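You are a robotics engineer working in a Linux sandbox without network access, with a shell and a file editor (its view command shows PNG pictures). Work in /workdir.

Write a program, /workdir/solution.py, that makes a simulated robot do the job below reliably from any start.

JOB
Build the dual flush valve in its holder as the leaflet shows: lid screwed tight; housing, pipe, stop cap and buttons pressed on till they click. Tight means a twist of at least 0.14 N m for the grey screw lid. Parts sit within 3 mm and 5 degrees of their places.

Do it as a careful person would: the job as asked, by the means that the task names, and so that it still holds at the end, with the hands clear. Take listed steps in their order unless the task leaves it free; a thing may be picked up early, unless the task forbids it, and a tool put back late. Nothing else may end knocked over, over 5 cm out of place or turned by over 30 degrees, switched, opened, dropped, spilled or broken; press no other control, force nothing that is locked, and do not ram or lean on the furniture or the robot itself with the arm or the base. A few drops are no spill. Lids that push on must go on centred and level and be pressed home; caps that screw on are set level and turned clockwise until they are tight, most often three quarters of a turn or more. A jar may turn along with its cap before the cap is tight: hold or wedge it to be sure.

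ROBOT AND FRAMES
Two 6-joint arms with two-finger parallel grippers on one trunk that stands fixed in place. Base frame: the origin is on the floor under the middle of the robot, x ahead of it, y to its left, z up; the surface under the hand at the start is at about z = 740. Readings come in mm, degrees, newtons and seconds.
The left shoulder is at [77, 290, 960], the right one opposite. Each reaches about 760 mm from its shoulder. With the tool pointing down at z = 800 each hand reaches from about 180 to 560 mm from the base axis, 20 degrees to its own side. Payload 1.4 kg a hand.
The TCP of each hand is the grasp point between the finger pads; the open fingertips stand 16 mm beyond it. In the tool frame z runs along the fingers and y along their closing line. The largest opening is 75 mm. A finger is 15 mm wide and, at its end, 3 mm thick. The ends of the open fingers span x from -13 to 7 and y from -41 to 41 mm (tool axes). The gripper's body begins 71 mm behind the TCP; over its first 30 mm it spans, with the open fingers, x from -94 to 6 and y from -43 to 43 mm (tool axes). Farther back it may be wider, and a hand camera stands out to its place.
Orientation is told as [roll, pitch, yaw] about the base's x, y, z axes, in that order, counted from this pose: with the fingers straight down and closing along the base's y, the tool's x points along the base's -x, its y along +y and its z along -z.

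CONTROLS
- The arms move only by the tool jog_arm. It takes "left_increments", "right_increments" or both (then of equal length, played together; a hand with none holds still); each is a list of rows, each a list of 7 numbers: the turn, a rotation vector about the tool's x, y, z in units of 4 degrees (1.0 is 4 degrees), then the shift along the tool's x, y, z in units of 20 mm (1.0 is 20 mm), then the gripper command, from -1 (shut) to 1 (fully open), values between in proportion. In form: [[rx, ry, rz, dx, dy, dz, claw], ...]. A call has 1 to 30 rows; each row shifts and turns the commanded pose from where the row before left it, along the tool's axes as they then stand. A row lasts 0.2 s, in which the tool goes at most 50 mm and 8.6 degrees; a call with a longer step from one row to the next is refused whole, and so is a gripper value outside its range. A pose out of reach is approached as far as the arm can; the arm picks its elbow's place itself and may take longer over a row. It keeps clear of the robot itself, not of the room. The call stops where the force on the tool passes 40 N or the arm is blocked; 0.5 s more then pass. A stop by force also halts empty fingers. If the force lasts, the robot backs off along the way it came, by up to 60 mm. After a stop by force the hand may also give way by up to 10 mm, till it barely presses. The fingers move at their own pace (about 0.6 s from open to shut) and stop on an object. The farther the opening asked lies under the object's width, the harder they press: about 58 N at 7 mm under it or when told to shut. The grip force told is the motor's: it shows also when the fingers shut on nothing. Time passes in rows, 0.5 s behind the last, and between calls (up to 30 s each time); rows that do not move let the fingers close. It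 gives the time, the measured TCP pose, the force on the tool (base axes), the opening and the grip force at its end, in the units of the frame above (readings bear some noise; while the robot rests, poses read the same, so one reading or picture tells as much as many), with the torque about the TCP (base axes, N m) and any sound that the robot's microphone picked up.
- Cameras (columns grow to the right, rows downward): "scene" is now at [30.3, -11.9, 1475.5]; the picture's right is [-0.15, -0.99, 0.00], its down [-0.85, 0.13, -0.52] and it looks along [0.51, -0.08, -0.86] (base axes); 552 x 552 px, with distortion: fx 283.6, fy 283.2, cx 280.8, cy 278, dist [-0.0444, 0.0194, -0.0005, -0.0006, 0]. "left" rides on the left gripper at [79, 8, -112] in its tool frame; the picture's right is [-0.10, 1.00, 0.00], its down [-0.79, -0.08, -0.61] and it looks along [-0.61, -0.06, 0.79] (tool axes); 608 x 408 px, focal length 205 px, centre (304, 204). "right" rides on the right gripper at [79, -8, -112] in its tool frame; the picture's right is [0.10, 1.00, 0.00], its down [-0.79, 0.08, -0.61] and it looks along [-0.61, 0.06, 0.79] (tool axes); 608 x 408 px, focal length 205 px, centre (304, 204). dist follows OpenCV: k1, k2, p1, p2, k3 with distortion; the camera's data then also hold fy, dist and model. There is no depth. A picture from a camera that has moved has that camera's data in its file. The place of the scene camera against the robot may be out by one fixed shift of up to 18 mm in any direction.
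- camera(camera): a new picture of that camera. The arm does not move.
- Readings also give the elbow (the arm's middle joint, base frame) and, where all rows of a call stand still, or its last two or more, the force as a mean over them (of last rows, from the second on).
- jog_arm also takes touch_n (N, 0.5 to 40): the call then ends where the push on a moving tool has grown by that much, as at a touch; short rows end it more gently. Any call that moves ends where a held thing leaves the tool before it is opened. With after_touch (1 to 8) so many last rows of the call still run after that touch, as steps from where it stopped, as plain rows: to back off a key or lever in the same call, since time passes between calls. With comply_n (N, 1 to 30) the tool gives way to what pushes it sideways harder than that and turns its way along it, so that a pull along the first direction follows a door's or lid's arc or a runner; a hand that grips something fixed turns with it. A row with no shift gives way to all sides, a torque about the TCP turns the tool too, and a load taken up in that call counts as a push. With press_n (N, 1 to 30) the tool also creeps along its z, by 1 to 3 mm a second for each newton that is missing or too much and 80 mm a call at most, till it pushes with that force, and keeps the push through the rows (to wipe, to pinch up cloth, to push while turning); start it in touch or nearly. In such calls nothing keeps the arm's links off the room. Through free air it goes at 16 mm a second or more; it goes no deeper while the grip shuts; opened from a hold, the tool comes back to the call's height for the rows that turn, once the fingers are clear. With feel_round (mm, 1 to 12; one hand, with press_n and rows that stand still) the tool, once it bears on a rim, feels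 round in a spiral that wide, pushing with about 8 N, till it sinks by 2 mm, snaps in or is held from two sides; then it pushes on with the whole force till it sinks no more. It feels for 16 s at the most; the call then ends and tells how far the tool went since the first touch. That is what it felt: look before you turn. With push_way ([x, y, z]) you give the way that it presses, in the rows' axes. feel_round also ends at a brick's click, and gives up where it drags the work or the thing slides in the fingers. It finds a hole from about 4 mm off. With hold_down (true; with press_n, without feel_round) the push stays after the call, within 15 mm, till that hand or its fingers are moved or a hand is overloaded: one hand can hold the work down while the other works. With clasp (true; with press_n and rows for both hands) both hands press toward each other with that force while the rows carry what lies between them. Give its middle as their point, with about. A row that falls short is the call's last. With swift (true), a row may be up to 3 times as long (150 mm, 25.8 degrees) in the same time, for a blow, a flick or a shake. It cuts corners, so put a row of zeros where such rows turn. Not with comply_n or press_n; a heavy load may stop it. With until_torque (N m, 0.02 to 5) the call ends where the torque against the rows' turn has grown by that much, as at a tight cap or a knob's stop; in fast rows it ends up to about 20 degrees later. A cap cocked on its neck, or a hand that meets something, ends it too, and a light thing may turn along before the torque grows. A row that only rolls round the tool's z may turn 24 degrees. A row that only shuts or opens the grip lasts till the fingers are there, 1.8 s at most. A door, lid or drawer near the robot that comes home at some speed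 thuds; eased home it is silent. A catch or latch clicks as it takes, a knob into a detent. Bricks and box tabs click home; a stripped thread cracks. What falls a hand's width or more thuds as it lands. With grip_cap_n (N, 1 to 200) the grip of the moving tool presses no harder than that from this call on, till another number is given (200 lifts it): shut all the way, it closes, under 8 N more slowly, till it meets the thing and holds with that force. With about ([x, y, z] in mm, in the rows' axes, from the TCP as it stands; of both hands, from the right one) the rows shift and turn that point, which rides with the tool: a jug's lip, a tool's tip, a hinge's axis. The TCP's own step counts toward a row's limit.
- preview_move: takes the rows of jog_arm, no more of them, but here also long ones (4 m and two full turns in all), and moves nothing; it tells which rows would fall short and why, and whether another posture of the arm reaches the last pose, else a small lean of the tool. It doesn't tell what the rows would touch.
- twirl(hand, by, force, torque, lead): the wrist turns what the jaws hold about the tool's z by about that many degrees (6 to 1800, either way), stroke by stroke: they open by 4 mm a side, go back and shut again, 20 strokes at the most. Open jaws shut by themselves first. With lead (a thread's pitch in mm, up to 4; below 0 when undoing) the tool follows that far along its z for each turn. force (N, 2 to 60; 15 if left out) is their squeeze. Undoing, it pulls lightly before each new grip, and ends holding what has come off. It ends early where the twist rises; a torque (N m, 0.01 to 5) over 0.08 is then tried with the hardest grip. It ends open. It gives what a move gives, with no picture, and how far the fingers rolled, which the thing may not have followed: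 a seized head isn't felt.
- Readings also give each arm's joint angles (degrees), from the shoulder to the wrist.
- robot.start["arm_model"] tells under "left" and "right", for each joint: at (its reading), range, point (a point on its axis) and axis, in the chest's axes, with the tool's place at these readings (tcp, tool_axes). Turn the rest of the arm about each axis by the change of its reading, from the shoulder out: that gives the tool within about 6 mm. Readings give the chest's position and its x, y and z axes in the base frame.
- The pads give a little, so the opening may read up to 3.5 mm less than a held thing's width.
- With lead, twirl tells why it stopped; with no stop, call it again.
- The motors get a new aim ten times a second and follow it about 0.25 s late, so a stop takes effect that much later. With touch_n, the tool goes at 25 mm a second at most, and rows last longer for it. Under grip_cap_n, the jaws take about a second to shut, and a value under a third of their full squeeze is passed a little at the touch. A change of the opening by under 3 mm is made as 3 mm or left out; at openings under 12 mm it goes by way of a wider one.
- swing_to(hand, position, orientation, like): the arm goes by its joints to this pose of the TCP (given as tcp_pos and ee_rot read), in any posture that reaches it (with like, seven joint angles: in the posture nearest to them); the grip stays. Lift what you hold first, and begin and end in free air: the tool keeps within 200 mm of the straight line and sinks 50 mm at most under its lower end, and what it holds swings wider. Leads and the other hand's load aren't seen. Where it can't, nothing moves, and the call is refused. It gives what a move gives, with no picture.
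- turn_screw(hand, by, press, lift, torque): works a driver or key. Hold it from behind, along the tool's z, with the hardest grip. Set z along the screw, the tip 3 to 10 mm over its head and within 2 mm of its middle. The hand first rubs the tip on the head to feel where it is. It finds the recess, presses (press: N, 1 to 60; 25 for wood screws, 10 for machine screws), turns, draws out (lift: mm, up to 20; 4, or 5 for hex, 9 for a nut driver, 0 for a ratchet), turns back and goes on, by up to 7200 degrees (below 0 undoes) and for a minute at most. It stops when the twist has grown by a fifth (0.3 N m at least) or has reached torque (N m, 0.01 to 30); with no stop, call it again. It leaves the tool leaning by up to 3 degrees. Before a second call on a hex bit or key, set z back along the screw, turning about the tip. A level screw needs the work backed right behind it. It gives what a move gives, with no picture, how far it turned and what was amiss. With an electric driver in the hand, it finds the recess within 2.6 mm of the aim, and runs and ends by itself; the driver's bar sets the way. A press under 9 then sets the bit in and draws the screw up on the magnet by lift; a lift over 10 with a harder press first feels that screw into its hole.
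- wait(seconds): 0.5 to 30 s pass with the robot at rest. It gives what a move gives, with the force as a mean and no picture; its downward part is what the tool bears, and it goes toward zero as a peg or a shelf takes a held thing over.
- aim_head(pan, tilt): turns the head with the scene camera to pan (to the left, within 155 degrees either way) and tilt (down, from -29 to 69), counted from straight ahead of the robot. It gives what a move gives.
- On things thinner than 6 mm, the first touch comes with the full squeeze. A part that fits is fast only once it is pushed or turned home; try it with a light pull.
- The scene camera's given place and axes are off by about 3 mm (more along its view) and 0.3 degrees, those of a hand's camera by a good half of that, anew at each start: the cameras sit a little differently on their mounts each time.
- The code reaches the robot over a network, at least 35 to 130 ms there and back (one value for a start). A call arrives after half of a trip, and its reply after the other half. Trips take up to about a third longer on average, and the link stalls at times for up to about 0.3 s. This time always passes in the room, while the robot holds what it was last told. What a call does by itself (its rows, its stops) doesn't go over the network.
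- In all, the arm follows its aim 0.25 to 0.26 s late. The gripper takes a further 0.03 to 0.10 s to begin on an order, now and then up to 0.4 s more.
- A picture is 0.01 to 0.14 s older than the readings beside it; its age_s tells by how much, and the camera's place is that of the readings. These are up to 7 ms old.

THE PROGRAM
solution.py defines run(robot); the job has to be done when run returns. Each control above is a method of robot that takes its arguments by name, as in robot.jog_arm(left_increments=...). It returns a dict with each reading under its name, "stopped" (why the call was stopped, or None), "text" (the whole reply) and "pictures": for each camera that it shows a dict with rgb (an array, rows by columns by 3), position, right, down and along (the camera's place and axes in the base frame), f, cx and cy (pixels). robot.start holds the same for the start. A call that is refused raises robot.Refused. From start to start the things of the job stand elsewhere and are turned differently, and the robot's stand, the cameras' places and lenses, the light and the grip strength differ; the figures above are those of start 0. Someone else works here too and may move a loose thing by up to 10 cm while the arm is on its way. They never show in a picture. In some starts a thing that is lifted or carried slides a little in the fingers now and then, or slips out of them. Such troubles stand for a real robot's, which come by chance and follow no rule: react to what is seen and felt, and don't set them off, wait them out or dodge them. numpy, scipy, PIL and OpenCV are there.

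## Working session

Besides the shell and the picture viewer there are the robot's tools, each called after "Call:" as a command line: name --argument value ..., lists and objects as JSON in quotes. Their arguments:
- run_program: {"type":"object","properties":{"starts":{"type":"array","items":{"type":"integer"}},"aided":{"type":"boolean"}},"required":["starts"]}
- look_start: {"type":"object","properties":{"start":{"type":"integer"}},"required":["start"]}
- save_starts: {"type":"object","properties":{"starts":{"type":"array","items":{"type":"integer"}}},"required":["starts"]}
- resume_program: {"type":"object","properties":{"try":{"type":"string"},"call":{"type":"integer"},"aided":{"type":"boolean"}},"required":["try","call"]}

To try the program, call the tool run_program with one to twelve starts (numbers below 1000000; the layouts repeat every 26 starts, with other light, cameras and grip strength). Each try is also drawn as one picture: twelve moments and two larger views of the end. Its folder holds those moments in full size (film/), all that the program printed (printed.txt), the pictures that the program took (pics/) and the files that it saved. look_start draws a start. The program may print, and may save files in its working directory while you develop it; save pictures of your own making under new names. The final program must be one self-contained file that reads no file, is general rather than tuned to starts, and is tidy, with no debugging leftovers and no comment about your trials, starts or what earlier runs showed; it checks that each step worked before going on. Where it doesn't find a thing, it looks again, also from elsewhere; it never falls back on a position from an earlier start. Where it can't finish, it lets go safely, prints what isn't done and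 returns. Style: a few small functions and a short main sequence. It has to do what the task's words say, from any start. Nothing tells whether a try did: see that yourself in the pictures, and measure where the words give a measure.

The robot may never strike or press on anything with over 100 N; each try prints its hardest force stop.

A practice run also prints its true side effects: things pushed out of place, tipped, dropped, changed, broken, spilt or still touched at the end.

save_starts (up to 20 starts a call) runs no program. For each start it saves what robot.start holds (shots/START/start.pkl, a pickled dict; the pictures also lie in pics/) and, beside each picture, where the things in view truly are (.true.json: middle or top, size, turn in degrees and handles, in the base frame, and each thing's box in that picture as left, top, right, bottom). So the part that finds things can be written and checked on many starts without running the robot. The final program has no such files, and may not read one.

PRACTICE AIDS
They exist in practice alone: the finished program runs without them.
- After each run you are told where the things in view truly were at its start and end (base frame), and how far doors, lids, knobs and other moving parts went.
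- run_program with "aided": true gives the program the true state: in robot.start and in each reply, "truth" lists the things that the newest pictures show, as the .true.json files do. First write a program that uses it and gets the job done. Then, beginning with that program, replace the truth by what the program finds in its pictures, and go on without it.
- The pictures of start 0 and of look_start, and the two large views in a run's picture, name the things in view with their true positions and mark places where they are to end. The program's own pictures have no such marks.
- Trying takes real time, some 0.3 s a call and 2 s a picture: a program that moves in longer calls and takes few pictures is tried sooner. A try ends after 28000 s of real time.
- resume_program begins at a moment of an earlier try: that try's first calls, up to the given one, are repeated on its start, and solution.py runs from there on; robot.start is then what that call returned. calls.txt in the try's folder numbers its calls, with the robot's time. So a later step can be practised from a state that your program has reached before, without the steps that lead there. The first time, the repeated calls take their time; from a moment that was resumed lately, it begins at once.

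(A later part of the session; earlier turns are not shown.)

```bash
cd /workdir && cat src/i_plans.py src/b_parts.py
```

```text
# ---------------------------------------------------------------- choosing grasps

YAWS = np.arange(0, 360, 15)
DETOUR = 6.0  # the cost of setting a part down to take it anew


@dataclass
class Grasp:
    arm: Arm
    T: np.ndarray  # the tool's pose in the part's frame
    width: float
    rise: float    # how far over it the fingers clear the part


def crowding(clearance):
    return np.where(clearance > -1.5, 16 * np.exp(-clearance.clip(-2) / 2.2), np.inf)


def slant(tools):
    """How far the fingers are from pointing straight down."""
    return 180 - tilt_of(tools)


@lru_cache(maxsize=None)
def grasps(part, lying=False):
    """For each grip, its tool poses in the part's frame by yaw and tilt, and what each costs.

    From along its axis a camera can't tell how a round part leans, nor from the side where a chrome one is."""
    tilts = np.arange(-142.5, 143, 7.5) if lying else np.r_[-45:40:7.5, 42:61:3]
    lean = pitched(180 - tilts) @ pose(shift=-PAD)
    lean = at(z=(-apply(lean, FINGERTIP)[..., 2].min(1)).clip(6, 9)) @ lean
    poses = np.array([at(grip.x, 0, grip.z, YAWS)[:, None] @ lean for grip in part.grips])
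    costs = np.array([np.where(np.isin(YAWS, grip.yaws or YAWS), grip.cost, np.inf) for grip in part.grips])
    off_axis = angle_between(apply(poses, CAMERA_BODY) - part.shape.middle, UP)
    costs = costs[..., None] + (part.symmetry < 360) * part.shape.high[2] / 20 * np.exp(-(off_axis / 18) ** 2)
    costs += (part.colour == 'chrome') * ((off_axis - 60).clip(0) / 20) ** 2
    for grip, tools, cost in zip(part.grips, poses, costs):
        for rise in (0, 15, 30):
            points = apply(inv(at(z=rise) @ tools), part.shape.cloud[:400])
            cost += crowding(hand_distance(points, grip.width + 14, 0).min(-1)) / 3
    return poses, costs


def strain(arm, tools, gap, rise, room):
    """How awkward it is to come down by `rise` to each tool pose; infinite where it can't be done."""
    flat = tools.reshape(-1, 4, 4)
    cost = np.full(len(flat), np.inf)
    ok = np.flatnonzero((slant(flat) < 66) & (hand_height(flat, gap) > 0.5))
    ok = ok[leeway(arm.joints_for(flat[ok])) > 1.5]
    free = np.minimum(leeway(arm.joints_for(flat[ok])), leeway(arm.joints_for(lifted(flat[ok], rise))) + 1)
    ok, free = ok[free > 1.5], free[free > 1.5]
    if len(ok):
        stages = [lifted(flat[ok], z) for z in np.linspace(0, rise, int(rise / 20) + 2)]
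        clear = [room.for_hand(arm, stage, gap) for stage in stages]
        clear += [room.for_arm(arm, arm.joints_for(stage)) for stage in (stages[0], stages[-1])]
        clear += [apply(flat[ok], CAMERA_BODY)[:, 2] - TABLE - 20]
        lean = (slant(flat[ok]) / 45) ** 2 + (flat[ok, 2, 1] / 0.3) ** 2
        cost[ok] = 8 / free + lean + crowding(np.min(clear, axis=0))
    return cost.reshape(tools.shape[:-2])


def rise_over(part, T, grip):
    return max(36, apply(T, part.shape.cloud)[:, 2].max() - apply(T, np.array([grip.x, 0, grip.z]))[2] + 14)


def taking(room, arm, part, T, tools, grip):
    """The cost of taking the part at T with each of these tool poses, given in its own frame."""
    return strain(arm, T @ tools, min(grip.width + 16, WIDEST), rise_over(part, T, grip), room)


def home_yaws(part):
    return YAWS[YAWS % (part.symmetry or 15) == 0]


def blindness(world, arm, tools, target, body):
    """The cost of each tool pose from which the target is hidden, or near which there has been trouble."""
    eyes = apply(tools, arm.mount.local[:3, 3]).reshape(-1, 3)
    hidden = [shape.hides(apply(inv(T), eyes), apply(inv(T), target)) for shape, T in world.others([body], np.eye(4))]
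    tried = sum(3 * np.exp(-(length(eyes - eye) / 60) ** 2) for eye in body.bad_views)
    return (5 * np.any(hidden, axis=0) + tried).reshape(tools.shape[:-2])


def mounting(world, arm, part, tools, width):
    """The cost of mounting the part with each tool pose, and the height over its place at which to let go."""
    body, heights = world.bodies[part], np.array(part.release)
    room = Room(world, body)
    costs = np.array([strain(arm, at(z=z) @ tools, width + 8, part.entry + 22 - z, room) + z / 15 for z in heights])
    blind = blindness(world, arm, at(z=part.snug + 5) @ tools, apply(world.home(part), UP * (part.snug + 2)), body)
    return costs.min(0) + blind + (slant(tools) / (20 if part.clicks else 40)) ** 2, heights[costs.argmin(0)]


def free_rests(world, body, T):
    """The part as it rests at T, turned every way, at places on the bare table with room all round."""
    room = cv2.distanceTransform(np.uint8(world.bare > 0.5), cv2.DIST_L2, 5) * 5
    need = 45 if tilt_of(T) < 45 else 15 + body.shape.reach
    spots = GRID[::3, ::3][room[::3, ::3] > need]
    clear = Room(world, body).nearest(spots + 15 * UP)
    spots, clear = spots[clear > need + 10], clear[clear > need + 10]
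    reach = np.min([length((spots - arm.foot.local[:3, 3])[:, :2]) for arm in world.arms], axis=0)
    merit = clear.clip(0, 90) - 0.3 * np.abs(reach - 420) - 0.1 * length(spots - world.bodies[HOLDER].T[:3, 3])
    chosen = []
    for spot in spots[np.argsort(-merit)]:
        if len(chosen) < 8 and all(length(spot - other) > 80 for other in chosen):
            chosen.append(spot)
    T = at(*-apply(T, body.shape.middle)[:2]) @ T
    return np.array([at(x, y, 0, YAWS) @ T for x, y, _ in chosen]).reshape(-1, 4, 4)


def plan(world, body):
    """The grasp for the part's next move, and the pose to set it down at if it can't go home at once."""
    part, room = body.part, Room(world)
    poses, costs = grasps(part, tilt_of(body.T) > 45)

    def table(rate):
        """Costs by arm, grip, yaw and tilt."""
        return np.array([[rate(arm, tools, grip) for grip, tools in zip(part.grips, poses)]
                         for arm in world.arms]) + costs

    take = table(lambda arm, tools, grip: taking(room, arm, part, body.T, tools, grip)
                 + 2.5 * blindness(world, arm, body.T @ tools, body.centre, body))
    give = table(lambda arm, tools, grip: mounting(world, arm, part, world.home(part) @ tools, grip.width)[0])
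    give = np.min([np.roll(give, -yaw // 15, axis=2) for yaw in home_yaws(part)], axis=0)
    total, rest = take + give, None
    if total.min() > 2 * DETOUR:
        total, rest = by_detour(world, body, table, take, give)
    if np.isinf(total.min()):
        raise Trouble(f'no arm can bring the {part.name} to its place')
    arm, grip, yaw, tilt = np.unravel_index(total.argmin(), total.shape)
    T, grip = poses[grip, yaw, tilt], part.grips[grip]
    return Grasp(world.arms[arm], T, grip.width, rise_over(part, body.T, grip)), rest


def by_detour(world, body, table, take, give):
    """The cost of each first grasp if the part may be set down on its way, and the best first resting pose."""
    room, rests = Room(world, body), free_rests(world, body, resting(body.part, 0))

    def stop(rest):
        return table(lambda arm, tools, grip: taking(room, arm, body.part, rest, tools, grip))

    stops = [np.roll(first, -turn, axis=2) for first in map(stop, rests[::len(YAWS)]) for turn in range(len(YAWS))]
    if tilt_of(body.T) > 45:
        lying = free_rests(world, body, body.T)[::2]
        rests, stops = np.vstack([rests, lying]), stops + [stop(rest) for rest in lying]
    if not stops:
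        return take + give, None
    stops, onward = np.reshape(stops, (len(rests), -1)), give.ravel()
    for _ in range(3):
        through = stops + (stops + onward).min(1, keepdims=True) + DETOUR
        onward = np.minimum(give.ravel(), through.min(0))
    best = np.argmin(take.ravel() + onward)
    rest = None if onward[best] == give.flat[best] else rests[through[:, best].argmin()]
    return take + onward.reshape(take.shape), rest
# ---------------------------------------------------------------- the valve

@dataclass
class Grip:
    """The fingers close across the upright line through (x, 0), and reach down to z."""
    z: float
    width: float
    x: float = 0.0
    yaws: tuple = None
    cost: float = 0.0


@dataclass(eq=False)
class Part:
    name: str
    colour: str
    shape: Shape
    symmetry: int = 0         # smallest turn after which it looks the same; 0 for a round part
    base: 'Part' = None       # what it is mounted on
    place: np.ndarray = None  # its pose on that base
    entry: float = 0.0        # height over its place at which it begins to fit
    snug: float = 0.0         # height over its place at which it meets its last tight fit
    release: tuple = (0,)     # heights over its place at which it may be let go
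    clicks: bool = False
    grips: tuple = ()
    squeeze: float = 30.0


HOLDER = Part('holder', 'black', Shape(
    box(-80, 80, -50, 50, 0, 4.8, 1), Round(30.1, 4.8, 24.8, 20.3, bevel=0.8), box(-54.2, -39.9, -8, 8, 4.8, 25, 0.8),
    box(36.6, 56, -22.5, -14.6, 4.8, 35.6, 1), box(36.6, 56, 14.6, 22.5, 4.8, 35.6, 1),
    box(36.6, 56, -14.6, 14.6, 4.8, 24.8, 0.8),
    *[Round(3.9, 4.8, 6.2, x=x, y=y) for x in (-68, 68) for y in (-38, 38)]), 360)
SEAT = Part('valve seat', 'white', Shape(
    Round(19.9, 0, 17.1), Round(30.1, 17.1, 22), Round(26.1, 22, 29, bevel=1), Round(11.2, 29, 32, bevel=1),
    Round(4.1, 32, 77, bevel=1.5), box(-55, -28, -8, 8, 17.5, 22), Round(6.1, 22, 57, x=-48),
    Round(3, 57, 115.6, x=-48, bevel=1.5), Round(14, 17.1, 36.4, 11.5, x=47), box(28, 35.5, -11, 11, 17.5, 22)),
    360, HOLDER, at(z=8.5), 16.3, 16.3, grips=(Grip(46, 8), Grip(58, 8, cost=0.5)))
WASHER = Part('seal washer', 'red', Shape(Round(22, 0, 4, 11.4, bevel=0.7)),
              0, SEAT, at(z=29), 48, 3, (5,), grips=(Grip(-3, 43), Grip(1.5, 43, cost=9)), squeeze=4)
TUBE = Part('lift tube', 'grey', Shape(Round(21.3, 0, 2.8), Round(9.9, 2.8, 96, bevel=2), Round(14.5, 23.5, 28.3)),
            0, SEAT, at(z=33), 44, 44, (0, 10, 20), grips=(Grip(45, 20), Grip(68, 20, cost=0.5)))
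BLUE = Part('blue float', 'blue', Shape(Round(21.9, 0, 29.2, 10.4, bevel=1.8)),
            0, TUBE, at(z=28), 68, 68, (0, 20, 40), grips=(Grip(10, 44),))
RING = Part('ring weight', 'chrome', Shape(Round(17.1, 0, 8.9, 10.7, bevel=0.7)),
            0, TUBE, at(z=58), 38, 38, (0, 10, 20), grips=(Grip(2, 34),))
HOUSING = Part('housing', 'white', Shape(
    Round(28.6, 0, 16.2, 26.8), Round(28.6, 44, 97, 26.8), Round(28.6, 83.7, 89.7, 27.9, bevel=0),
    Round(28.6, 97, 100, 23.4), Round(24.9, 100, 113.7, 23.4),
    *[box(26.4, 28.2, -5.9, 5.9, 16.2, 44, 0.1, yaw) for yaw in (45, 135, 225, 315)]),
    90, SEAT, at(z=22), 107, 7, (0,), True, (Grip(72, 57), Grip(52, 57, cost=0.5)), 60)
GREEN = Part('green float', 'green', Shape(Round(14.8, 0, 27.2, 3.2, bevel=1.6)),
             0, SEAT, at(x=-48, z=57), 59, 59, (0, 20, 40), grips=(Grip(11, 30),))
CAP = Part('stop cap', 'yellow', Shape(Round(8, 0, 13, bevel=1.5)),
           0, SEAT, at(x=-48, z=106.5), 9, 9, (0,), True, (Grip(3, 16),), 60)
PIPE = Part('overflow pipe', 'black', Shape(Round(10.5, 0, 119.7, 8.6, bevel=0.7)),
            0, SEAT, at(x=47, z=22.5), 14, 14, (0,), True, (Grip(75, 21), Grip(100, 21, cost=0.5)), 60)
LID = Part('screw lid', 'grey', Shape(
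    Round(28.8, 0, 14.6), Round(28.1, 14.6, 17.9, 24.8),
    *[box(x - 3, x + 3, -6.8, 6.8, 14.6, 22.5) for x in (-8.9, 14.2)]),
    360, HOUSING, at(z=103.5), 10, 10, (6,), grips=(Grip(4, 57.5),))
SMALL = Part('small button', 'chrome', Shape(
    segment(23.9, 6.4, 7.7, 15.5), Round(1.9, 15, 15.55, x=14, bevel=0)),
    360, LID, at(z=14.6), 8, 8, (0,), True, (Grip(6.5, 17.5, 15.2, (90, 270)),), 60)
LARGE = Part('large button', 'chrome', Shape(
    segment(24, -3.1, 7.8, 15.6), Round(4.2, 15, 15.65, x=8.7, bevel=0)),
    360, LID, at(z=14.6, yaw=180), 8, 8, (0,), True,
    (Grip(6.5, 48, 2.5, (0, 180)), Grip(6.5, 27, 10.5, (90, 270))), 60)
STEPS = [SEAT, WASHER, TUBE, BLUE, RING, HOUSING, GREEN, CAP, PIPE, LID, SMALL, LARGE]

PEG_BOARD = Shape(
    box(-27, 143, -32, 32, 0, 8), box(-14, 14, -14, 14, 8, 16), Round(5, 8, 34, x=57), Round(8, 8, 34, x=113))
```

```bash
cd /workdir && cat src/f_vision.py src/d_filter.py
```

```text
# ---------------------------------------------------------------- pictures

# Colours as log(red / green), log(green / blue) and a small share of the log brightness against the table's.
COLOURS = {'wood': (0.21, 0.39, -0.02), 'black': (0.06, 0.04, -0.17), 'grey': (0.02, 0.02, -0.07),
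           'white': (0.01, 0.03, 0.02), 'red': (0.85, 0.12, 0), 'blue': (-0.32, -0.34, -0.04),
           'green': (-0.35, 0.45, -0.04), 'yellow': (0.13, 0.82, 0.02)}
SHADES = {'black': {'grey': 0.7}, 'grey': {'white': 0.7, 'black': 0.7}, 'white': {'grey': 0.7},
          'chrome': {'white': 1, 'grey': 1, 'black': 0.9}}
NORMAL_SAMPLES = np.random.default_rng(1).normal(size=(1500, 6)) * np.linspace(0, 1.5, 1500)[:, None] ** 0.5


def sample(image, uv):
    """Values of the image at pixel positions; zero outside it."""
    flat = uv.reshape(-1, 2).astype(np.float32)
    padded = np.resize(flat, (len(flat) // 256 + 1, 256, 2))
    values = cv2.remap(image, padded, None, cv2.INTER_LINEAR).reshape(-1, *image.shape[2:])
    return values[:len(flat)].reshape(uv.shape[:-1] + image.shape[2:])


def thinned(items, count):
    return items[::len(items) // count + 1]


@lru_cache(maxsize=None)
def gripper_depth(arm, gap, focal, width, height):
    """For each pixel of a hand camera, how far it sees before it meets its own gripper."""
    u, v = np.meshgrid(np.arange(1, width, 2) - width / 2, np.arange(1, height, 2) - height / 2)
    rays, depth = stack(u / focal, v / focal, 1), np.full(u.shape, 1e4, np.float32)
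    near = (np.abs(rays[..., 0]) < 1) & (rays[..., 1] > -0.3)
    steps = np.arange(60.0, 160, 2)
    inside = gripper_distance(apply(arm.mount.local, rays[near][:, None] * steps[:, None]), gap) < 1.5
    depth[near] = np.where(inside.any(1), steps[inside.argmax(1)], 1e4)
    return cv2.resize(depth, (width, height), interpolation=cv2.INTER_NEAREST)


@dataclass
class Edges:
    """Edge points of a model as a camera should see them."""
    points: np.ndarray   # in the part's frame
    pixels: np.ndarray
    normals: np.ndarray  # in the picture
    outer: np.ndarray    # which lie on the silhouette
    J: np.ndarray        # pixels along the normal for a twist of the part
    share: float         # how much of the silhouette is in view


@dataclass
class Fit:
    T: np.ndarray        # the part's pose in the camera's frame
    info: np.ndarray
    pull: np.ndarray
    score: float         # how well the edges agree
    proof: float         # the same, cut for a part that is largely hidden or off its colour


class Picture:
    """A hand camera's picture, to which models are fitted. Poses are in the camera's frame."""

    def __init__(self, shot, arm):
        self.focal, self.centre = shot['f'], np.array([shot['cx'], shot['cy']]) - 0.5
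        self.rgb = cv2.GaussianBlur(shot['rgb'].astype(np.float32), (0, 0), 0.6)
        self.depth = gripper_depth(arm, round(arm.gap), self.focal, *self.rgb.shape[1::-1]).copy()
        self.depth[:3] = self.depth[-3:] = self.depth[:, :3] = self.depth[:, -3:] = 0
        self.faint = (3 + 0.05 * self.rgb.mean(2, keepdims=True))
        self.dx, self.dy = (cv2.Scharr(self.rgb, -1, *order) / 32 / self.faint for order in ((1, 0), (0, 1)))
        self.classes, self.maps = self.classify(), {}

    def classify(self):
        """Each pixel's chance of being of each colour. The grey gripper serves as the white reference."""
        logs = np.log(self.rgb + 4)
        hue = -np.diff(logs, axis=2)
        hue -= np.median(hue[-78:-8, 250:360], axis=(0, 1))
        wood = length(hue - COLOURS['wood'][:2]) < 0.12
        light = np.median(logs[wood, 0]) if wood.sum() > 500 else np.log(170)
        values = np.dstack([hue, 0.15 * (logs.max(2) - light)])
        chances = {name: np.exp(-length(values - np.float32(c)) / 0.035) + 1e-30 for name, c in COLOURS.items()}
        total = sum(chances.values())
        return {name: (chance / total).astype(np.float32) for name, chance in chances.items()}

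    def tint(self, colour, blur=0.7):
        if (colour, blur) not in self.maps:
            shades = {**SHADES.get(colour, {}), colour: 1}
            chance = sum(share * self.classes[name] for name, share in shades.items() if name in self.classes)
            self.maps[colour, blur] = cv2.GaussianBlur(chance, (0, 0), blur)
        return self.maps[colour, blur]

    def directions(self, blur):
        """The edges' directions, as doubled angles so that dark-light and light-dark agree."""
        if blur not in self.maps:
            xx, yy, xy = (self.dx ** 2).sum(2), (self.dy ** 2).sum(2), (self.dx * self.dy).sum(2)
            field = np.dstack([xx - yy, 2 * xy]) / (xx + yy + 1.5)[..., None]
            self.maps[blur] = cv2.GaussianBlur(field, (0, 0), blur)
        return self.maps[blur]

    def project(self, points):
        return points[..., :2] / np.maximum(points[..., 2:], 1) * self.focal + self.centre

    def in_view(self, points, others=()):
        seen = (points[..., 2] > 30) & (points[..., 2] < sample(self.depth, self.project(points).round()))
        for shape, T in others:
            if seen.any() and length(np.cross(unit(points[seen]), apply(T, shape.middle))).min() < shape.reach:
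                seen[seen] = ~shape.hides(apply(inv(T), points[seen]), inv(T)[:3, 3], -0.5)
        return seen

    def cover(self, shapes):
        """Which pixels these shapes take up, roughly."""
        mask = np.zeros(self.depth.shape, np.float32)
        for points in (apply(T, shape.cloud[:300]) for shape, T in shapes):
            if points[:, 2].min() > 30:
                cv2.fillConvexPoly(mask, cv2.convexHull(self.project(points).astype(np.int32)), 1)
        return mask

    def edges(self, shape, T, others):
        p, normal, outer = shape.outline(inv(T)[:3, 3])
        points, N = apply(T, p), normal @ T[:3, :3].T
        pixels, seen = self.project(points), self.in_view(points, others)
        share = seen[outer].mean() if outer.any() else 0.0
        inner, rim = np.flatnonzero(seen & ~outer), np.flatnonzero(seen & outer)
        if len(inner) and len(rim):
            apart, nearest = cKDTree(pixels[rim]).query(pixels[inner])
            seen[inner[(apart < 3) & (np.abs((N[rim[nearest]] * N[inner]).sum(1)) > 0.7)]] = False
        p, N, normal = p[seen], N[seen], normal[seen]
        rate = normal * self.focal / (points[seen, 2] * length(N[:, :2]))[:, None]
        return Edges(p, pixels[seen], unit(N[:, :2]), outer[seen], np.c_[RAD * np.cross(p, rate), rate], share)

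    def peaks(self, edges, span):
        """Offsets along each normal at which the picture has an edge, and how clear each is."""
        offsets = np.arange(-span, span + 0.1, 0.5)
        uv = edges.pixels[:, None] + offsets[:, None] * edges.normals[:, None]
        dx, dy, nx, ny = sample(self.dx, uv), sample(self.dy, uv), *edges.normals.T[..., None, None]
        across, along = cv2.GaussianBlur(length(dx * nx + dy * ny), (3, 1), 0), length(dx * ny - dy * nx)
        left, middle, right = across[:, :-2], across[:, 1:-1], across[:, 2:]
        peak = (middle > left) & (middle >= right) & (middle > 2 * along[:, 1:-1])
        offsets = offsets[1:-1] + peak * 0.25 * (left - right) / np.minimum(left + right - 2 * middle, -1e-6)
        return offsets, peak * middle ** 2 / (middle ** 2 + 1)

    def coloured(self, part, T):
        """Points of the part that should show its colour. Chrome mirrors the table except on top."""
        cloud = part.shape.cloud
        if part.colour == 'chrome':
            cloud = cloud[cloud[:, 2] > cloud[:, 2].max() - 1.5]
        return cloud[:120]

    def search(self, part, T, cov, edges, others):
        """The best of many poses drawn about T, in ever closer rounds."""
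        keep = thinned(np.flatnonzero(edges.outer), 110), thinned(np.flatnonzero(~edges.outer), 50)
        keep = np.concatenate(keep)
        points, normals = edges.points[keep], edges.normals[keep]
        doubled = np.c_[normals[:, 0] ** 2 - normals[:, 1] ** 2, 2 * normals.prod(1)] / len(keep)
        inside = self.coloured(part, T)
        inside = inside[self.in_view(apply(T, inside), others)][:40]
        draws = NORMAL_SAMPLES @ np.linalg.cholesky(cov).T * [1, 1, part.symmetry > 0, 1, 1, 1]
        spread, best, size = np.sqrt(((edges.J @ cov) * edges.J).sum(1).mean()), np.zeros(6), 1.0
        while spread * size > 1.2:
            blur = float(np.clip(np.round(spread * size / 3), 1, 6))
            steps = best + size * draws
            poses = nudged(T, steps)
            score = (sample(self.directions(blur), self.project(apply(poses, points))) * doubled).sum((1, 2))
            score *= 1 + 0.5 * blur
            if len(inside):
                score += sample(self.tint(part.colour, blur), self.project(apply(poses, inside))).mean(1)
            best = steps[np.argmax(score - 0.004 * ((steps @ inv(cov)) * steps).sum(1))]
            size /= 2.5
        return best

    def fit(self, part, guess, cov, others):
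        """Fits the model to the picture's edges, from a guess with this covariance. None if too little shows."""
        cov = cov + np.diag([0, 0, 400 * (part.symmetry == 0), 0, 0, 0])
        T, prior = guess, inv(cov)
        for span, sigma in ((0, 0), (4, 1.6), (3, 0.9), (2.5, 0.6)):
            edges = self.edges(part.shape, T, others)
            if edges.share < 0.2 or edges.outer.sum() < 6:
                return None
            if not span:
                T = nudged(T, self.search(part, T, cov, edges, others))
                continue
            offsets, clear = self.peaks(edges, span)
            J, step = np.c_[edges.J, edges.outer], np.zeros(7)
            trust = np.where(edges.outer, 1, 0.5) * min(0.3, 50 / len(J)) / sigma ** 2
            off = np.r_[twist(inv(guess) @ T), 0]
            stiff = block_diag(prior, 1 / 0.2 ** 2)
            for _ in range(5):
                near = clear * np.exp(-0.5 * ((offsets - (J @ step)[:, None]) / sigma) ** 2)
                found = near.sum(1) / (near.sum(1) + 0.25)
                miss = (near * offsets).sum(1) / (near.sum(1) + 1e-9)
                info, pull = (J.T * found * trust) @ J, J.T @ (found * trust * miss)
                step = np.linalg.solve(info + stiff, pull - stiff @ off)
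            T = nudged(T, step[:6])
        spill = info[:6, 6] / (info[6, 6] + stiff[6, 6])
        info, pull = info[:6, :6] - np.outer(spill, info[6, :6]), pull[:6] - spill * pull[6]
        inside = apply(T, self.coloured(part, T))
        inside = inside[self.in_view(inside, others)]
        colour = sample(self.tint(part.colour), self.project(inside)).mean() if len(inside) else 0.5
        support = np.average(found, weights=np.where(edges.outer, 1, 0.4)) / 0.75
        score = support * min(1, 0.55 + 0.65 * colour)
        return Fit(T, info, pull + info @ off[:6], score, score * min(1, 0.3 + edges.share) * min(1, 0.3 + colour))
# ---------------------------------------------------------------- estimation

class Frame:
    """A pose, and its twist for a change of the filter's state."""

    def __init__(self, T, J):
        self.T, self.J = T, J

    def __matmul__(self, other):
        return Frame(self.T @ other.T, adjoint(other.T) @ self.J + other.J)

    def inverse(self):
        return Frame(inv(self.T), -adjoint(inv(self.T)) @ self.J)


class Filter:
    """Kalman filter over the errors of its members' estimates."""

    def __init__(self):
        self.cov, self.members = np.zeros((0, 0)), []

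    def join(self, member, sigmas):
        member.slots = slice(len(self.cov), len(self.cov) + len(sigmas))
        self.cov = block_diag(self.cov, np.diag(np.square(sigmas)))
        self.members.append(member)

    def spread(self, frame):
        return frame.J @ self.cov @ frame.J.T

    def update(self, frame, info, pull, noise=0):
        """Takes in a measurement of the frame's twist: its information matrix, and that times the twist."""
        shared = self.cov @ frame.J.T
        gain = shared @ inv(np.eye(6) + info @ (frame.J @ shared + noise))
        self.cov = self.cov - gain @ info @ shared.T
        self.cov = (self.cov + self.cov.T) / 2
        for member in self.members:
            member.nudge(gain[member.slots] @ pull)

    def expect(self, frame, T, sigmas):
        """Takes in that the frame is known to lie at T."""
        info = np.diag(1 / np.square(sigmas))
        self.update(frame, info, info @ twist(inv(frame.T) @ T))

    def redefine(self, slots, J, noise):
        """Some slots become a linear function of the state, plus noise."""
        F = np.eye(len(self.cov))
        F[slots] = J
        self.cov = F @ self.cov @ F.T
        self.cov[slots, slots] += noise


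class Link:
    """A pose that the filter estimates."""

    def __init__(self, kalman, T, sigmas):
        self.kalman, self.local = kalman, T
        kalman.join(self, sigmas)

    def nudge(self, step):
        if self.local is not None:
            self.local = nudged(self.local, step)

    def own(self):
        return Frame(self.local, np.eye(len(self.kalman.cov))[self.slots])


class Body(Link):
    """What is believed about a part: where it is, and which arm holds it."""

    def __init__(self, kalman, part):
        super().__init__(kalman, None, np.zeros(6))
        self.part, self.shape = part, part.shape
        self.arm, self.mounted, self.clicked, self.score = None, False, False, 0.0
        self.lost_at, self.last_rest, self.bad_views = None, None, []
        self.roughness = np.diag(np.square([8 / self.shape.reach] * 3 + [0.15] * 3))  # of any fit to a picture

    @property
    def known(self):
        return self.local is not None

    @property
    def T(self):
        return self.arm.tool @ self.local if self.arm else self.local

    @property
    def centre(self):
        return apply(self.T, self.shape.middle)

    def frame(self):
        return self.arm.frame() @ self.own() if self.arm else self.own()

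    def noise(self, T, sigmas):
        """Covariance of the twist at T, for errors about the part's middle or, if it is held, about the pads."""
        A = adjoint(inv(self.arm.pads if self.arm else at(*apply(T, self.shape.middle))) @ T)
        return A @ np.diag(np.square(sigmas)) @ A.T

    def put(self, T, sigmas):
        self.local, self.arm = T, None
        self.kalman.redefine(self.slots, 0, self.noise(T, sigmas))

    def loosen(self, sigmas):
        self.kalman.cov[self.slots, self.slots] += self.noise(self.T, sigmas)

    def move(self, T, sigmas):
        """The part is found to be at T, this far from where it was believed to be."""
        frame = self.own() @ Frame(inv(self.T) @ T, 0)
        self.local = frame.T
        self.kalman.redefine(self.slots, frame.J, self.noise(T, sigmas))

    def hand_to(self, arm):
        """From now on the part moves with this arm, or with none."""
        frame = arm.frame().inverse() @ self.frame() if arm else self.frame()
        self.local, self.arm = frame.T, arm
        self.kalman.redefine(self.slots, frame.J, 0)

    def forget(self):
        self.lost_at = self.T
        self.local, self.arm, self.mounted, self.score = None, None, False, 0.0
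```

```bash
cd /workdir && ls; ls runs 2>/dev/null | tail -30; cat dev/tr.sh; cat dev/st.sh; cat /tmp/f.py; cat dev/show.py
```

```text
build.py
dev
lay.py
mont.py
pics
runs
shots
solution.py
src
start0
v
valve.py
034_start72
034_start73
034_start74
034_start75
034_start76
034_start77
034_start82
034_start94
035_start0
035_start1
035_start2
035_start3
035_start4
035_start5
035_start6
035_start7
035_start8
035_start9
036_start10
036_start11
036_start12
036_start13
036_start14
036_start15
036_start16
036_start17
036_start18
036_start19
036_start20
036_start21
#!/bin/bash
# dev/tr.sh RUN from to [-a]
f=$(ls -d /workdir/runs/$1)/trace.txt
awk -v a=$2 -v b=$3 '$1>=a && $1<=b' $f | sed -e 's/   look/ L/; s/\.0\b//g; s/  */ /g; s/\[ /[/g; s/ \]/]/g; s/\. / /g; s/\.\]/]/g' | cut -c1-${4:-170}
#!/bin/bash
# dev/st.sh RUN : dips and wiggles per part
for d in /workdir/runs/$1_start*; do echo -n "-- ${d##*start}:"; grep -E " (dip|wiggle|press) |== state" $d/trace.txt | sed -e 's/^[0-9]* p[0-9]* *//; s/  */ /g; s/\[ /[/; s/ \]/]/; s/== state \(valve \|seal \|lift \|stop \|overflow \|screw \)\?\([a-z]*\).*/| \2/; s/dip \[[^ ]* [^ ]* /d[/; s/wiggle \[[^ ]* [^ ]* /w[/; s/press .* True/P/; s/press .* False/p/; s/\. / /g; s/\.\]/]/; s/\[//; s/\]//' | tr '\n' ' ' | cut -c1-${2:-600}; echo; done
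import sys; sys.path.insert(0,'/workdir/dev'); sys.path.insert(0,'/workdir')
from show import *
def setup(run,i,key):
    w,L,S=load(run); restore(w,S[key]); l=L[i-1]; restore(w,l['state']); a=w.arms[l['arm']=='right']; return w,l,a,Picture(shot_of(l),a)
if __name__=='__main__':
    part=[p for p in STEPS if p.name==sys.argv[3]][0]
    w,l,a,pic=setup(sys.argv[1],int(sys.argv[2]),part.name); b=w.bodies[part]; print(l['truth'][part.name]['centre'],l['truth'][part.name]['yaw'],b.known,l['seek'])
    g=w.candidates(pic,a.camera().T,b,likely_poses(part,True))
    f0=Picture.fit
    def f(s,*x):
        r=f0(s,*x); print('   fit',r and (round(r.score,2),round(r.proof,2),apply(a.camera().T@r.T,part.shape.middle),heading((a.camera().T@r.T)[:3,0]))); return r
    Picture.fit=f
    for T in g: print(apply(T,part.shape.middle),tilt_of(T),heading(T[:3,0]),[o.part.name for o in w.rivals(b,T)]); w.find(a,pic,b,[T],2)
"""python dev/show.py RUN i j k ... [-z]: overlays of a traced try's looks -> v/a.png (-z: zoom on the handled part, -r: raw beside)"""
import sys,glob; sys.path.insert(0,'/workdir')
from valve import *
import valve
def load(run):
    r=sorted(glob.glob(f'/workdir/runs/{run}*'),key=len)[0]; L,S=pickle.load(open(r+'/trace.pkl','rb'))
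    class R: start=pickle.load(open('/workdir/shots/0/start.pkl','rb')); n=0
    return World(R),L,S
def shot_of(l): return {**l['shot'],'rgb':cv2.imdecode(l['jpg'],1)[...,::-1].copy()}
def draw(w,l,k=1.0,zoom=0,raw=False,label=''):
    restore(w,l['state']); a=w.arms[l['arm']=='right']; shot=shot_of(l); pic=Picture(shot,a); cam=a.tool@a.mount.local
    im=cv2.resize(shot['rgb'][...,::-1],None,fx=k,fy=k,interpolation=cv2.INTER_CUBIC)
    for b in [] if raw else w.known():
        e=pic.edges(b.shape,inv(cam)@b.T,w.others([b],cam))
        for u,o in zip(e.pixels,e.outer):
            if o or k>2: cv2.circle(im,tuple(int(x) for x in ((u+.5)*k-.5)*16),8,(0,255,0) if o else (255,0,255),-1,cv2.LINE_AA,4)
        s=l['scores'].get(b.part.name)
        if len(e.pixels) and not zoom: cv2.putText(im,b.part.name.replace('valve ','')[:5]+(' %.2f'%s if s is not None else ''),tuple(int(x*k) for x in e.pixels.max(0)),0,.4,(255,255,255),1,cv2.LINE_AA)
    if zoom:
        b=[b for b in w.known() if b.part.name==l['body']]
        c=pic.project(apply(inv(cam),b[0].T[:3,3])) if b else np.array([304,180])
        im=cv2.getRectSubPix(im,(zoom,zoom),tuple(float(x) for x in np.clip(c,60,[548,348])*k))
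    im=im[::-1,::-1].copy() if zoom else im
    cv2.putText(im,label,(3,14),0,.5,(0,255,255),1,cv2.LINE_AA); return im
def sheet(ims,n,f='/workdir/v/a.png'):
    ims=list(ims); ims+=[ims[0]*0]*(-len(ims)%n); cv2.imwrite(f,np.vstack([np.hstack(ims[i:i+n]) for i in range(0,len(ims),n)]))
if __name__=='__main__':
    w,L,S=load(sys.argv[1]); ids=[j for a in sys.argv[2:] if a[0]!='-' for j in (range(int(a.split('-')[0]),int(a.split('-')[-1])+1))]
    raws=(True,False) if '-r' in sys.argv else (True,) if '-R' in sys.argv else (False,)
    if '-z' in sys.argv: sheet([draw(w,L[i-1],2.6,400,r,str(i)) for i in ids for r in raws],min(4,len(ids)*len(raws)))
    else: sheet([draw(w,L[i-1],1 if len(ids)>2 else 1.5,0,r,str(i)) for i in ids for r in raws],min(3,len(ids)*len(raws)))
```

```bash
cd /workdir && cat dev/trace.py dev/go.py dev/replay.py
```

```text
import pickle, time, base64, zlib, sys
np.set_printoptions(suppress=True,precision=1,linewidth=200)
NAMES=dict(zip(['valve seat','red seal washer','grey lift tube','blue float','steel ring weight','white valve housing','green float','yellow stop cap','black overflow pipe','grey screw lid','small flush button','large flush button'],STEPS))
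PARTS=[HOLDER]+STEPS
TRACE=[]; LOOKS=[]; STATES={}; WORLD=None; TRUTH={}
class Counted:
    def __init__(s,robot): s.r=robot; s.start=robot.start; s.Refused=robot.Refused; s.n=0; s.pics=0
    def __getattr__(s,name):
        def call(**kw):
            s.n+=1; r=getattr(s.r,name)(**kw); s.last=r
            for t in r.get('truth',[]):
                if t['name'] in NAMES: TRUTH[NAMES[t['name']]]=t
            if name!='camera' and said(r['text']) and said(r['text'])!=['taken']: note('   said',said(r['text']))
            return r
        return call
def said(text): return [l for l in text.split('\n') if l and not l.startswith(('left_','right_','chest','head','time','right joints','left joints','stops so far'))]
def note(*a): TRACE.append(f'{WORLD.robot.n if WORLD else 0} p{len(LOOKS)} '+' '.join(f'{x:.2f}' if isinstance(x,float) else str(x) for x in a))
_look=World.look
def look(w,arm,seek=(),doubts=None):
    who=sys._getframe(1); body=who.f_locals.get('body') or getattr(who.f_locals.get('self'),'body',None); before=body.T if body and body.known else None
    sc=_look(w,arm,seek,doubts); sc2={b.part:s for b,s in sc.items()}
    ok,jpg=cv2.imencode('.jpg',w.robot.last['pictures'][arm.name]['rgb'][...,::-1],[1,97,cv2.IMWRITE_JPEG_SAMPLING_FACTOR,cv2.IMWRITE_JPEG_SAMPLING_FACTOR_444])
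    shot={k:v for k,v in w.robot.last['pictures'][arm.name].items() if k!='rgb'}
    LOOKS.append(dict(jpg=jpg,shot=shot,arm=arm.name,state=state(w,False),scores={p.name:s for p,s in sc2.items()},body=body and body.part.name,truth={p.name:t for p,t in TRUTH.items()},seek=[b.part.name for b in seek]))
    if body and body.known:
        t=TRUTH.get(body.part); b=w.bodies[body.part.base] if body.part.base else body
        ends=np.array([[0,0,0],[0,0,body.shape.high[2]]]) if body.part.symmetry==0 else body.shape.cloud[:30]; jump=0 if before is None else length(apply(body.T,ends)-apply(before,ends)).max()
        note('   look',body.part.name,sc.get(body),'base',sc.get(b),'gap',round(arm.gap),*(('JUMP',jump) if jump>3 else ()),*(('off',offset(w,body)) if body.part.base and b.known and length(offset(w,body)[:2])<15 else ()),*(('err',body.centre-t['centre'],'true',t['centre'],t['tilt'],t['yaw']) if t else ()))
    return sc
World.look=look
ARM=('q','gap','aim','command','seen_at','opening','way','sag','errors')
def state(w,full=True):
    return dict(cov=w.kalman.cov.copy() if full else None,bare=w.bare.astype(np.float16) if full else None,peg=w.peg_board if full else None,n=w.robot.n,
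        arms=[({k:np.copy(getattr(a,k)) if isinstance(getattr(a,k),np.ndarray) else getattr(a,k) for k in ARM},a.foot.local,a.mount.local) for a in w.arms],
        bodies=[(b.local,b.arm and b.arm.name,b.mounted,b.score) for b in w.bodies.values()],seen=[b.lost_at for b in w.bodies.values()])
def restore(w,s):
    if s['cov'] is not None: w.kalman.cov,w.bare,w.peg_board=s['cov'].copy(),s['bare'].astype(np.float32),s['peg']
    for a,(d,f,m) in zip(w.arms,s['arms']):
        a.__dict__.update(d); a.foot.local=f; a.mount.local=m; a.load=None
    for b,(l,a,m,sc) in zip(w.bodies.values(),s['bodies']):
        b.local,b.mounted,b.score=l,m,sc; b.arm=a and w.arms[a=='right']
        if a: b.arm.load=b
    for b,x in zip(w.bodies.values(),s.get('seen',())): b.lost_at=x if x is None or np.ndim(x)==2 else at(*x)
def keep(w,key): STATES[key]=state(w); note('== state',key)
def begin(robot):
    global WORLD
    r=Counted(robot)
    if 'STATE' in globals():
        s=pickle.loads(zlib.decompress(base64.b64decode(STATE))); r.start={**robot.start,'pictures':s['shots']}
        for h in s['shots'].values(): h['rgb']=np.full((408,608,3),100,np.uint8)
        World.align_camera=lambda *a:None
        WORLD=World(r); restore(WORLD,s); r.n=s['n']
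    else: WORLD=World(r)
    return WORLD
def finish():
    shots={h:{k:v for k,v in WORLD.robot.start['pictures'][h].items() if k!='rgb'} for h in('left','right')}
    for s in STATES.values(): s['shots']=shots
    open('trace.txt','w').write('\n'.join(TRACE)+'\n'); pickle.dump((LOOKS,STATES),open('trace.pkl','wb'))
def _off(arm):
    b=arm.load
    if b and WORLD and b.known and b.part.base and WORLD.bodies[b.part.base].known:
        o=offset(WORLD,b)
        if length(o[:2])<15: return o
def traced(owner,name,fmt=None):
    f=owner[name] if isinstance(owner,dict) else getattr(owner,name,None)
    if f is None: return
    def g(*a,**k):
        inner=sys._getframe(1).f_code.co_name=='settle'; n=WORLD.robot.n if WORLD else 0
        try: r=f(*a,**k)
        except Trouble as e:
            if not getattr(e,'told',0): note('  TROUBLE in',name,e); e.told=1
            raise
        if WORLD and not inner:
            if fmt: note(name,*fmt(r,*a))
            else:
                o=_off(next(x for x in a if isinstance(x,Arm)))
                if o is not None: note(' ',name,o,*([f'x{WORLD.robot.n-n}'] if name=='settle' else [next(x for x in a if isinstance(x,Arm)).load.clicked] if name=='press' else []))
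        return r
    if isinstance(owner,dict): owner[name]=g
    else: setattr(owner,name,g)
for _n in ('land','slide','settle','dip'): traced(Arm,_n)
for _n in ('press','wiggle'): traced(globals(),_n)
traced(globals(),'stroke',lambda r,arm,path,limit,*a:(' '.join(f'{100*x:.0f}' for x in r),f'/{100*limit:.0f}',*((TRUTH[LID]['yaw'],TRUTH[LID]['centre']) if LID in TRUTH else ())))
traced(globals(),'plan_stroke',lambda r,*a:(r[0].name,r[2],angle_between(r[1][:3,2],-UP)))
traced(globals(),'plan',lambda r,w,b,*a:(b.part.name,r[0].arm.name,'tilt',round(angle_between(r[0].T[:3,2],-UP)),apply(r[0].T,PAD),r[1] is not None and r[1][:2,3]))
_fing=Arm.fingers
def _f(arm,opening,*a):
    _fing(arm,opening,*a)
    if WORLD and (opening==43 or opening==0 and sys._getframe(1).f_code.co_name=='grip'): note('  shut',opening,'->',round(arm.gap,1))
Arm.fingers=_f
_run,_World,_do,_find,_survey,_print=run,World,do_step,find_holder,survey,print
def print(*a): note('PRINT',*a); _print(WORLD.robot.n,*a)
def do_step(w,body):
    if 'STATE' in globals() and body.mounted: return
    keep(w,body.part.name); return _do(w,body)
def find_holder(w):
    if 'STATE' not in globals(): _find(w)
def survey(w,*a):
    if a or 'STATE' not in globals(): _survey(w,*a)
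    if not a: note([(b.part.name[:9],round(float(b.score),2),*([np.round(b.centre-TRUTH[b.part]['centre']).tolist()] if b.known and b.part in TRUTH else [])) for b in w.bodies.values()])
def run(robot):
    global World
    w=begin(robot); t=time.time(); World=lambda r:w
    try: _run(robot)
    finally: finish(); _print(round(time.time()-t),'s',len(LOOKS),'pics',round(time.process_time()),'cpu')
"""python dev/replay.py RUN... : redo the survey's looks of traced runs with the current code"""
import sys,glob; sys.path.insert(0,'/workdir/dev'); from show import *
import valve
for run in sys.argv[1:]:
  for r in sorted(glob.glob(f'/workdir/runs/{run}*')):
    w,L,S=load(r.split('/')[-1]); t0=time.time()
    for a,(d,f,m) in zip(w.arms,L[0]['state']['arms']): a.mount.local=m
    n=0
    for l in L:
        if not l['seek']: break
        a=w.arms[l['arm']=='right']; d=l['state']['arms'][l['arm']=='right'][0]; a.q,a.gap,a.way=d['q'],d['gap'],d['way']; shot=shot_of(l)
        w.robot=type('R',(),{'camera':lambda s,camera:{'pictures':{camera:shot}}})()
        valve._look(w,a,[w.bodies[HOLDER]] if l['seek']==['holder'] else [b for b in w.bodies.values() if b.score<.9]); T=l['truth']; n+=1
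    E={b:b.centre-T[b.part.name]['centre'] for b in w.known() if b.part.name in T}; m=np.median(list(E.values()),0) if E else 0
    print(r.split('/')[-1],n,' '.join(f'{b.part.name.split()[-1 if b.part not in(BLUE,GREEN,SMALL,LARGE) else 0][:4]}:'+(f'{b.score*100:.0f}' if b.known else 'NONE')+(f'(OFF {length(E[b]-m):.0f})' if b in E and length(E[b]-m)>12 else '')+(f'(YAW {dy:.0f})' if b in E and b.part.symmetry==360 and abs(dy:=(heading(b.T[:3,0])-T[b.part.name]['yaw']+180)%360-180)>10 else '') for b in w.bodies.values()),round(time.time()-t0),flush=True)
```

```bash
cd /workdir && grep -n "large" runs/036_start16/trace.txt | head -40 | cut -c1-230; echo; tail -60 runs/036_start16/trace.txt | cut -c1-200 | head -40
```

```text
1:20 p10 [('holder', 0.9), ('valve sea', 0.76, [-4.0, 12.0, -1.0]), ('seal wash', 0.96, [-2.0, 11.0, 0.0]), ('lift tube', 0.86, [-2.0, 9.0, -1.0]), ('blue floa', 0.92, [-3.0, 9.0, -0.0]), ('ring weig', 1.0, [-2.0, 7.0, 0.0]), ('ho
274:633 p147 == state large button
275:633 p147 plan large button left tilt 48 [10.5  0.  15.3] [365.3  15. ]
276:636 p148    look large button 0.93 base None gap 42 err [-6.1 12.2  3.3] true [705.0, 242.0, 748.0] 0 119.00
277:640 p149    look large button 0.87 base None gap 42 err [-5.2 12.4  3.3] true [704.0, 242.0, 748.0] 0 118.00
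278:644 p150    look large button 0.73 base None gap 42 err [-5.4 11.6  3.3] true [704.0, 243.0, 748.0] 0 117.00
280:647 p151    look large button 0.87 base None gap 26 err [-5.5 12.8  3.8] true [701.0, 243.0, 772.0] 2 118.00
281:649 p152    look large button 0.82 base 0.59 gap 26 err [-3.1  6.6  4.1] true [356.0, 11.0, 779.0] 1 0.00
282:654 p152 plan large button right tilt 7 [ 2.5 -0.  13. ] False
283:657 p153    look large button 0.02 base None gap 64 err [52.  83.   3.9] true [303.0, -69.0, 748.0] 0 0.00
284:657 p153 PRINT Trying again: the large button is not where it was.
285:662 p154   TROUBLE in plan no arm can bring the large button to its place
286:662 p154 PRINT Trying again: no arm can bring the large button to its place.
287:665 p154   TROUBLE in plan no arm can bring the large button to its place
288:665 p154 PRINT Trying again: no arm can bring the large button to its place.
289:668 p154   TROUBLE in plan no arm can bring the large button to its place
290:668 p154 PRINT Trying again: no arm can bring the large button to its place.
291:670 p154   TROUBLE in plan no arm can bring the large button to its place
292:670 p154 PRINT Trying again: no arm can bring the large button to its place.
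293:672 p154   TROUBLE in plan no arm can bring the large button to its place
294:672 p154 PRINT Trying again: no arm can bring the large button to its place.
295:674 p154   TROUBLE in plan no arm can bring the large button to its place
296:674 p154 PRINT Trying again: no arm can bring the large button to its place.
297:676 p154   TROUBLE in plan no arm can bring the large button to its place
298:676 p154 PRINT Trying again: no arm can bring the large button to its place.
299:678 p154   TROUBLE in plan no arm can bring the large button to its place
300:678 p154 PRINT Trying again: no arm can bring the large button to its place.
301:680 p154   TROUBLE in plan no arm can bring the large button to its place
302:680 p154 PRINT Trying again: no arm can bring the large button to its place.
303:682 p154   TROUBLE in plan no arm can bring the large button to its place
304:682 p154 PRINT Trying again: no arm can bring the large button to its place.
305:684 p154   TROUBLE in plan no arm can bring the large button to its place
306:684 p154 PRINT Trying again: no arm can bring the large button to its place.
307:684 p154 PRINT Stopped: the large button could not be mounted.
308:687 p154 PRINT Not done: large button

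585 p135    look screw lid 0.71 base 0.68 gap 70 off [ 0.1  0.1 -1.2] err [-2.8 10.9 -1.5] true [497.0, -100.0, 886.0] 0 -91.00
585 p135 == state small button
585 p135 plan small button right tilt 15 [15.2  0.  14. ] False
588 p136    look small button 0.70 base None gap 35 err [-3.4  9.8  4.2] true [420.0, 15.0, 748.0] 0 -140.00
591 p137    look small button 0.62 base None gap 35 err [-3.5  9.9  4.2] true [420.0, 15.0, 748.0] 0 -140.00
594 p138    look small button 0.70 base None gap 35 err [-3.8  9.9  4.2] true [420.0, 15.0, 748.0] 0 -140.00
595 p138   shut 0 -> 17.00
597 p139    look small button 0.69 base None gap 17 err [-3.5  9.7  3.9] true [419.0, 14.0, 779.0] 1 -140.00
599 p140    look small button 0.71 base 0.77 gap 17 off [ 0.6 -0.4 28.7] err [-1.6 11.5  2.5] true [497.0, -116.0, 927.0] 2 -90.00
600 p140   settle [-0.4 -1.2 13.2] x1
601 p141    look small button 0.70 base 0.78 gap 17 off [-0.5 -0.8 13.5] err [-1.9 11.   3.3] true [496.0, -116.0, 911.0] 2 -91.00
605 p141   settle [ 0.7  0.3 10.6] x4
606 p142    look small button 0.69 base 0.76 gap 17 off [ 0.5  0.5 10.4] err [-1.8 11.2  3.1] true [497.0, -115.0, 908.0] 1 -91.00
611 p142   settle [ 0.4  0.5 11.7] x5
612 p143    look small button 0.70 base 0.76 gap 17 off [ 0.3  0.7 11.7] err [-2.  11.3  3.3] true [497.0, -115.0, 909.0] 1 -91.00
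621 p143   settle [ 0.4 -0.9  9.2] x9
622 p144    look small button 0.71 base 0.75 gap 17 off [ 0.5 -1.1  9.2] err [-1.8 10.5  2.8] true [497.0, -116.0, 907.0] 1 -91.00
623 p144   dip [ 0.3 -1.3  7.1]
624 p144   slide [ 1.2 -1.   1.2]
625 p145    look small button 0.79 base 0.77 gap 17 off [ 0.6 -0.3  1.2] err [-1.5 10.3  2.8] true [497.0, -115.0, 899.0] 1 -90.00
626 p145   slide [0.2 1.1 1.4]
627 p145    said ['heard: snap']
628 p145   press [ 0.  -1.9 -0.5] True
631 p146    look small button 0.71 base 0.79 gap 27 off [ 0.1 -0.2  0.5] err [-2.1 10.5  3.2] true [497.0, -115.0, 898.0] 0 -90.00
633 p147    look small button 0.85 base 0.79 gap 27 off [ 0.1 -0.   0.5] err [-2.1 10.6  3.2] true [497.0, -115.0, 898.0] 0 -90.00
633 p147 == state large button
633 p147 plan large button left tilt 48 [10.5  0.  15.3] [365.3  15. ]
636 p148    look large button 0.93 base None gap 42 err [-6.1 12.2  3.3] true [705.0, 242.0, 748.0] 0 119.00
640 p149    look large button 0.87 base None gap 42 err [-5.2 12.4  3.3] true [704.0, 242.0, 748.0] 0 118.00
644 p150    look large button 0.73 base None gap 42 err [-5.4 11.6  3.3] true [704.0, 243.0, 748.0] 0 117.00
645 p150   shut 0 -> 26.20
647 p151    look large button 0.87 base None gap 26 err [-5.5 12.8  3.8] true [701.0, 243.0, 772.0] 2 118.00
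649 p152    look large button 0.82 base 0.59 gap 26 err [-3.1  6.6  4.1] true [356.0, 11.0, 779.0] 1 0.00
654 p152 plan large button right tilt 7 [ 2.5 -0.  13. ] False
657 p153    look large button 0.02 base None gap 64 err [52.  83.   3.9] true [303.0, -69.0, 748.0] 0 0.00
657 p153 PRINT Trying again: the large button is not where it was.
662 p154   TROUBLE in plan no arm can bring the large button to its place
662 p154 PRINT Trying again: no arm can bring the large button to its place.
665 p154   TROUBLE in plan no arm can bring the large button to its place
665 p154 PRINT Trying again: no arm can bring the large button to its place.
```

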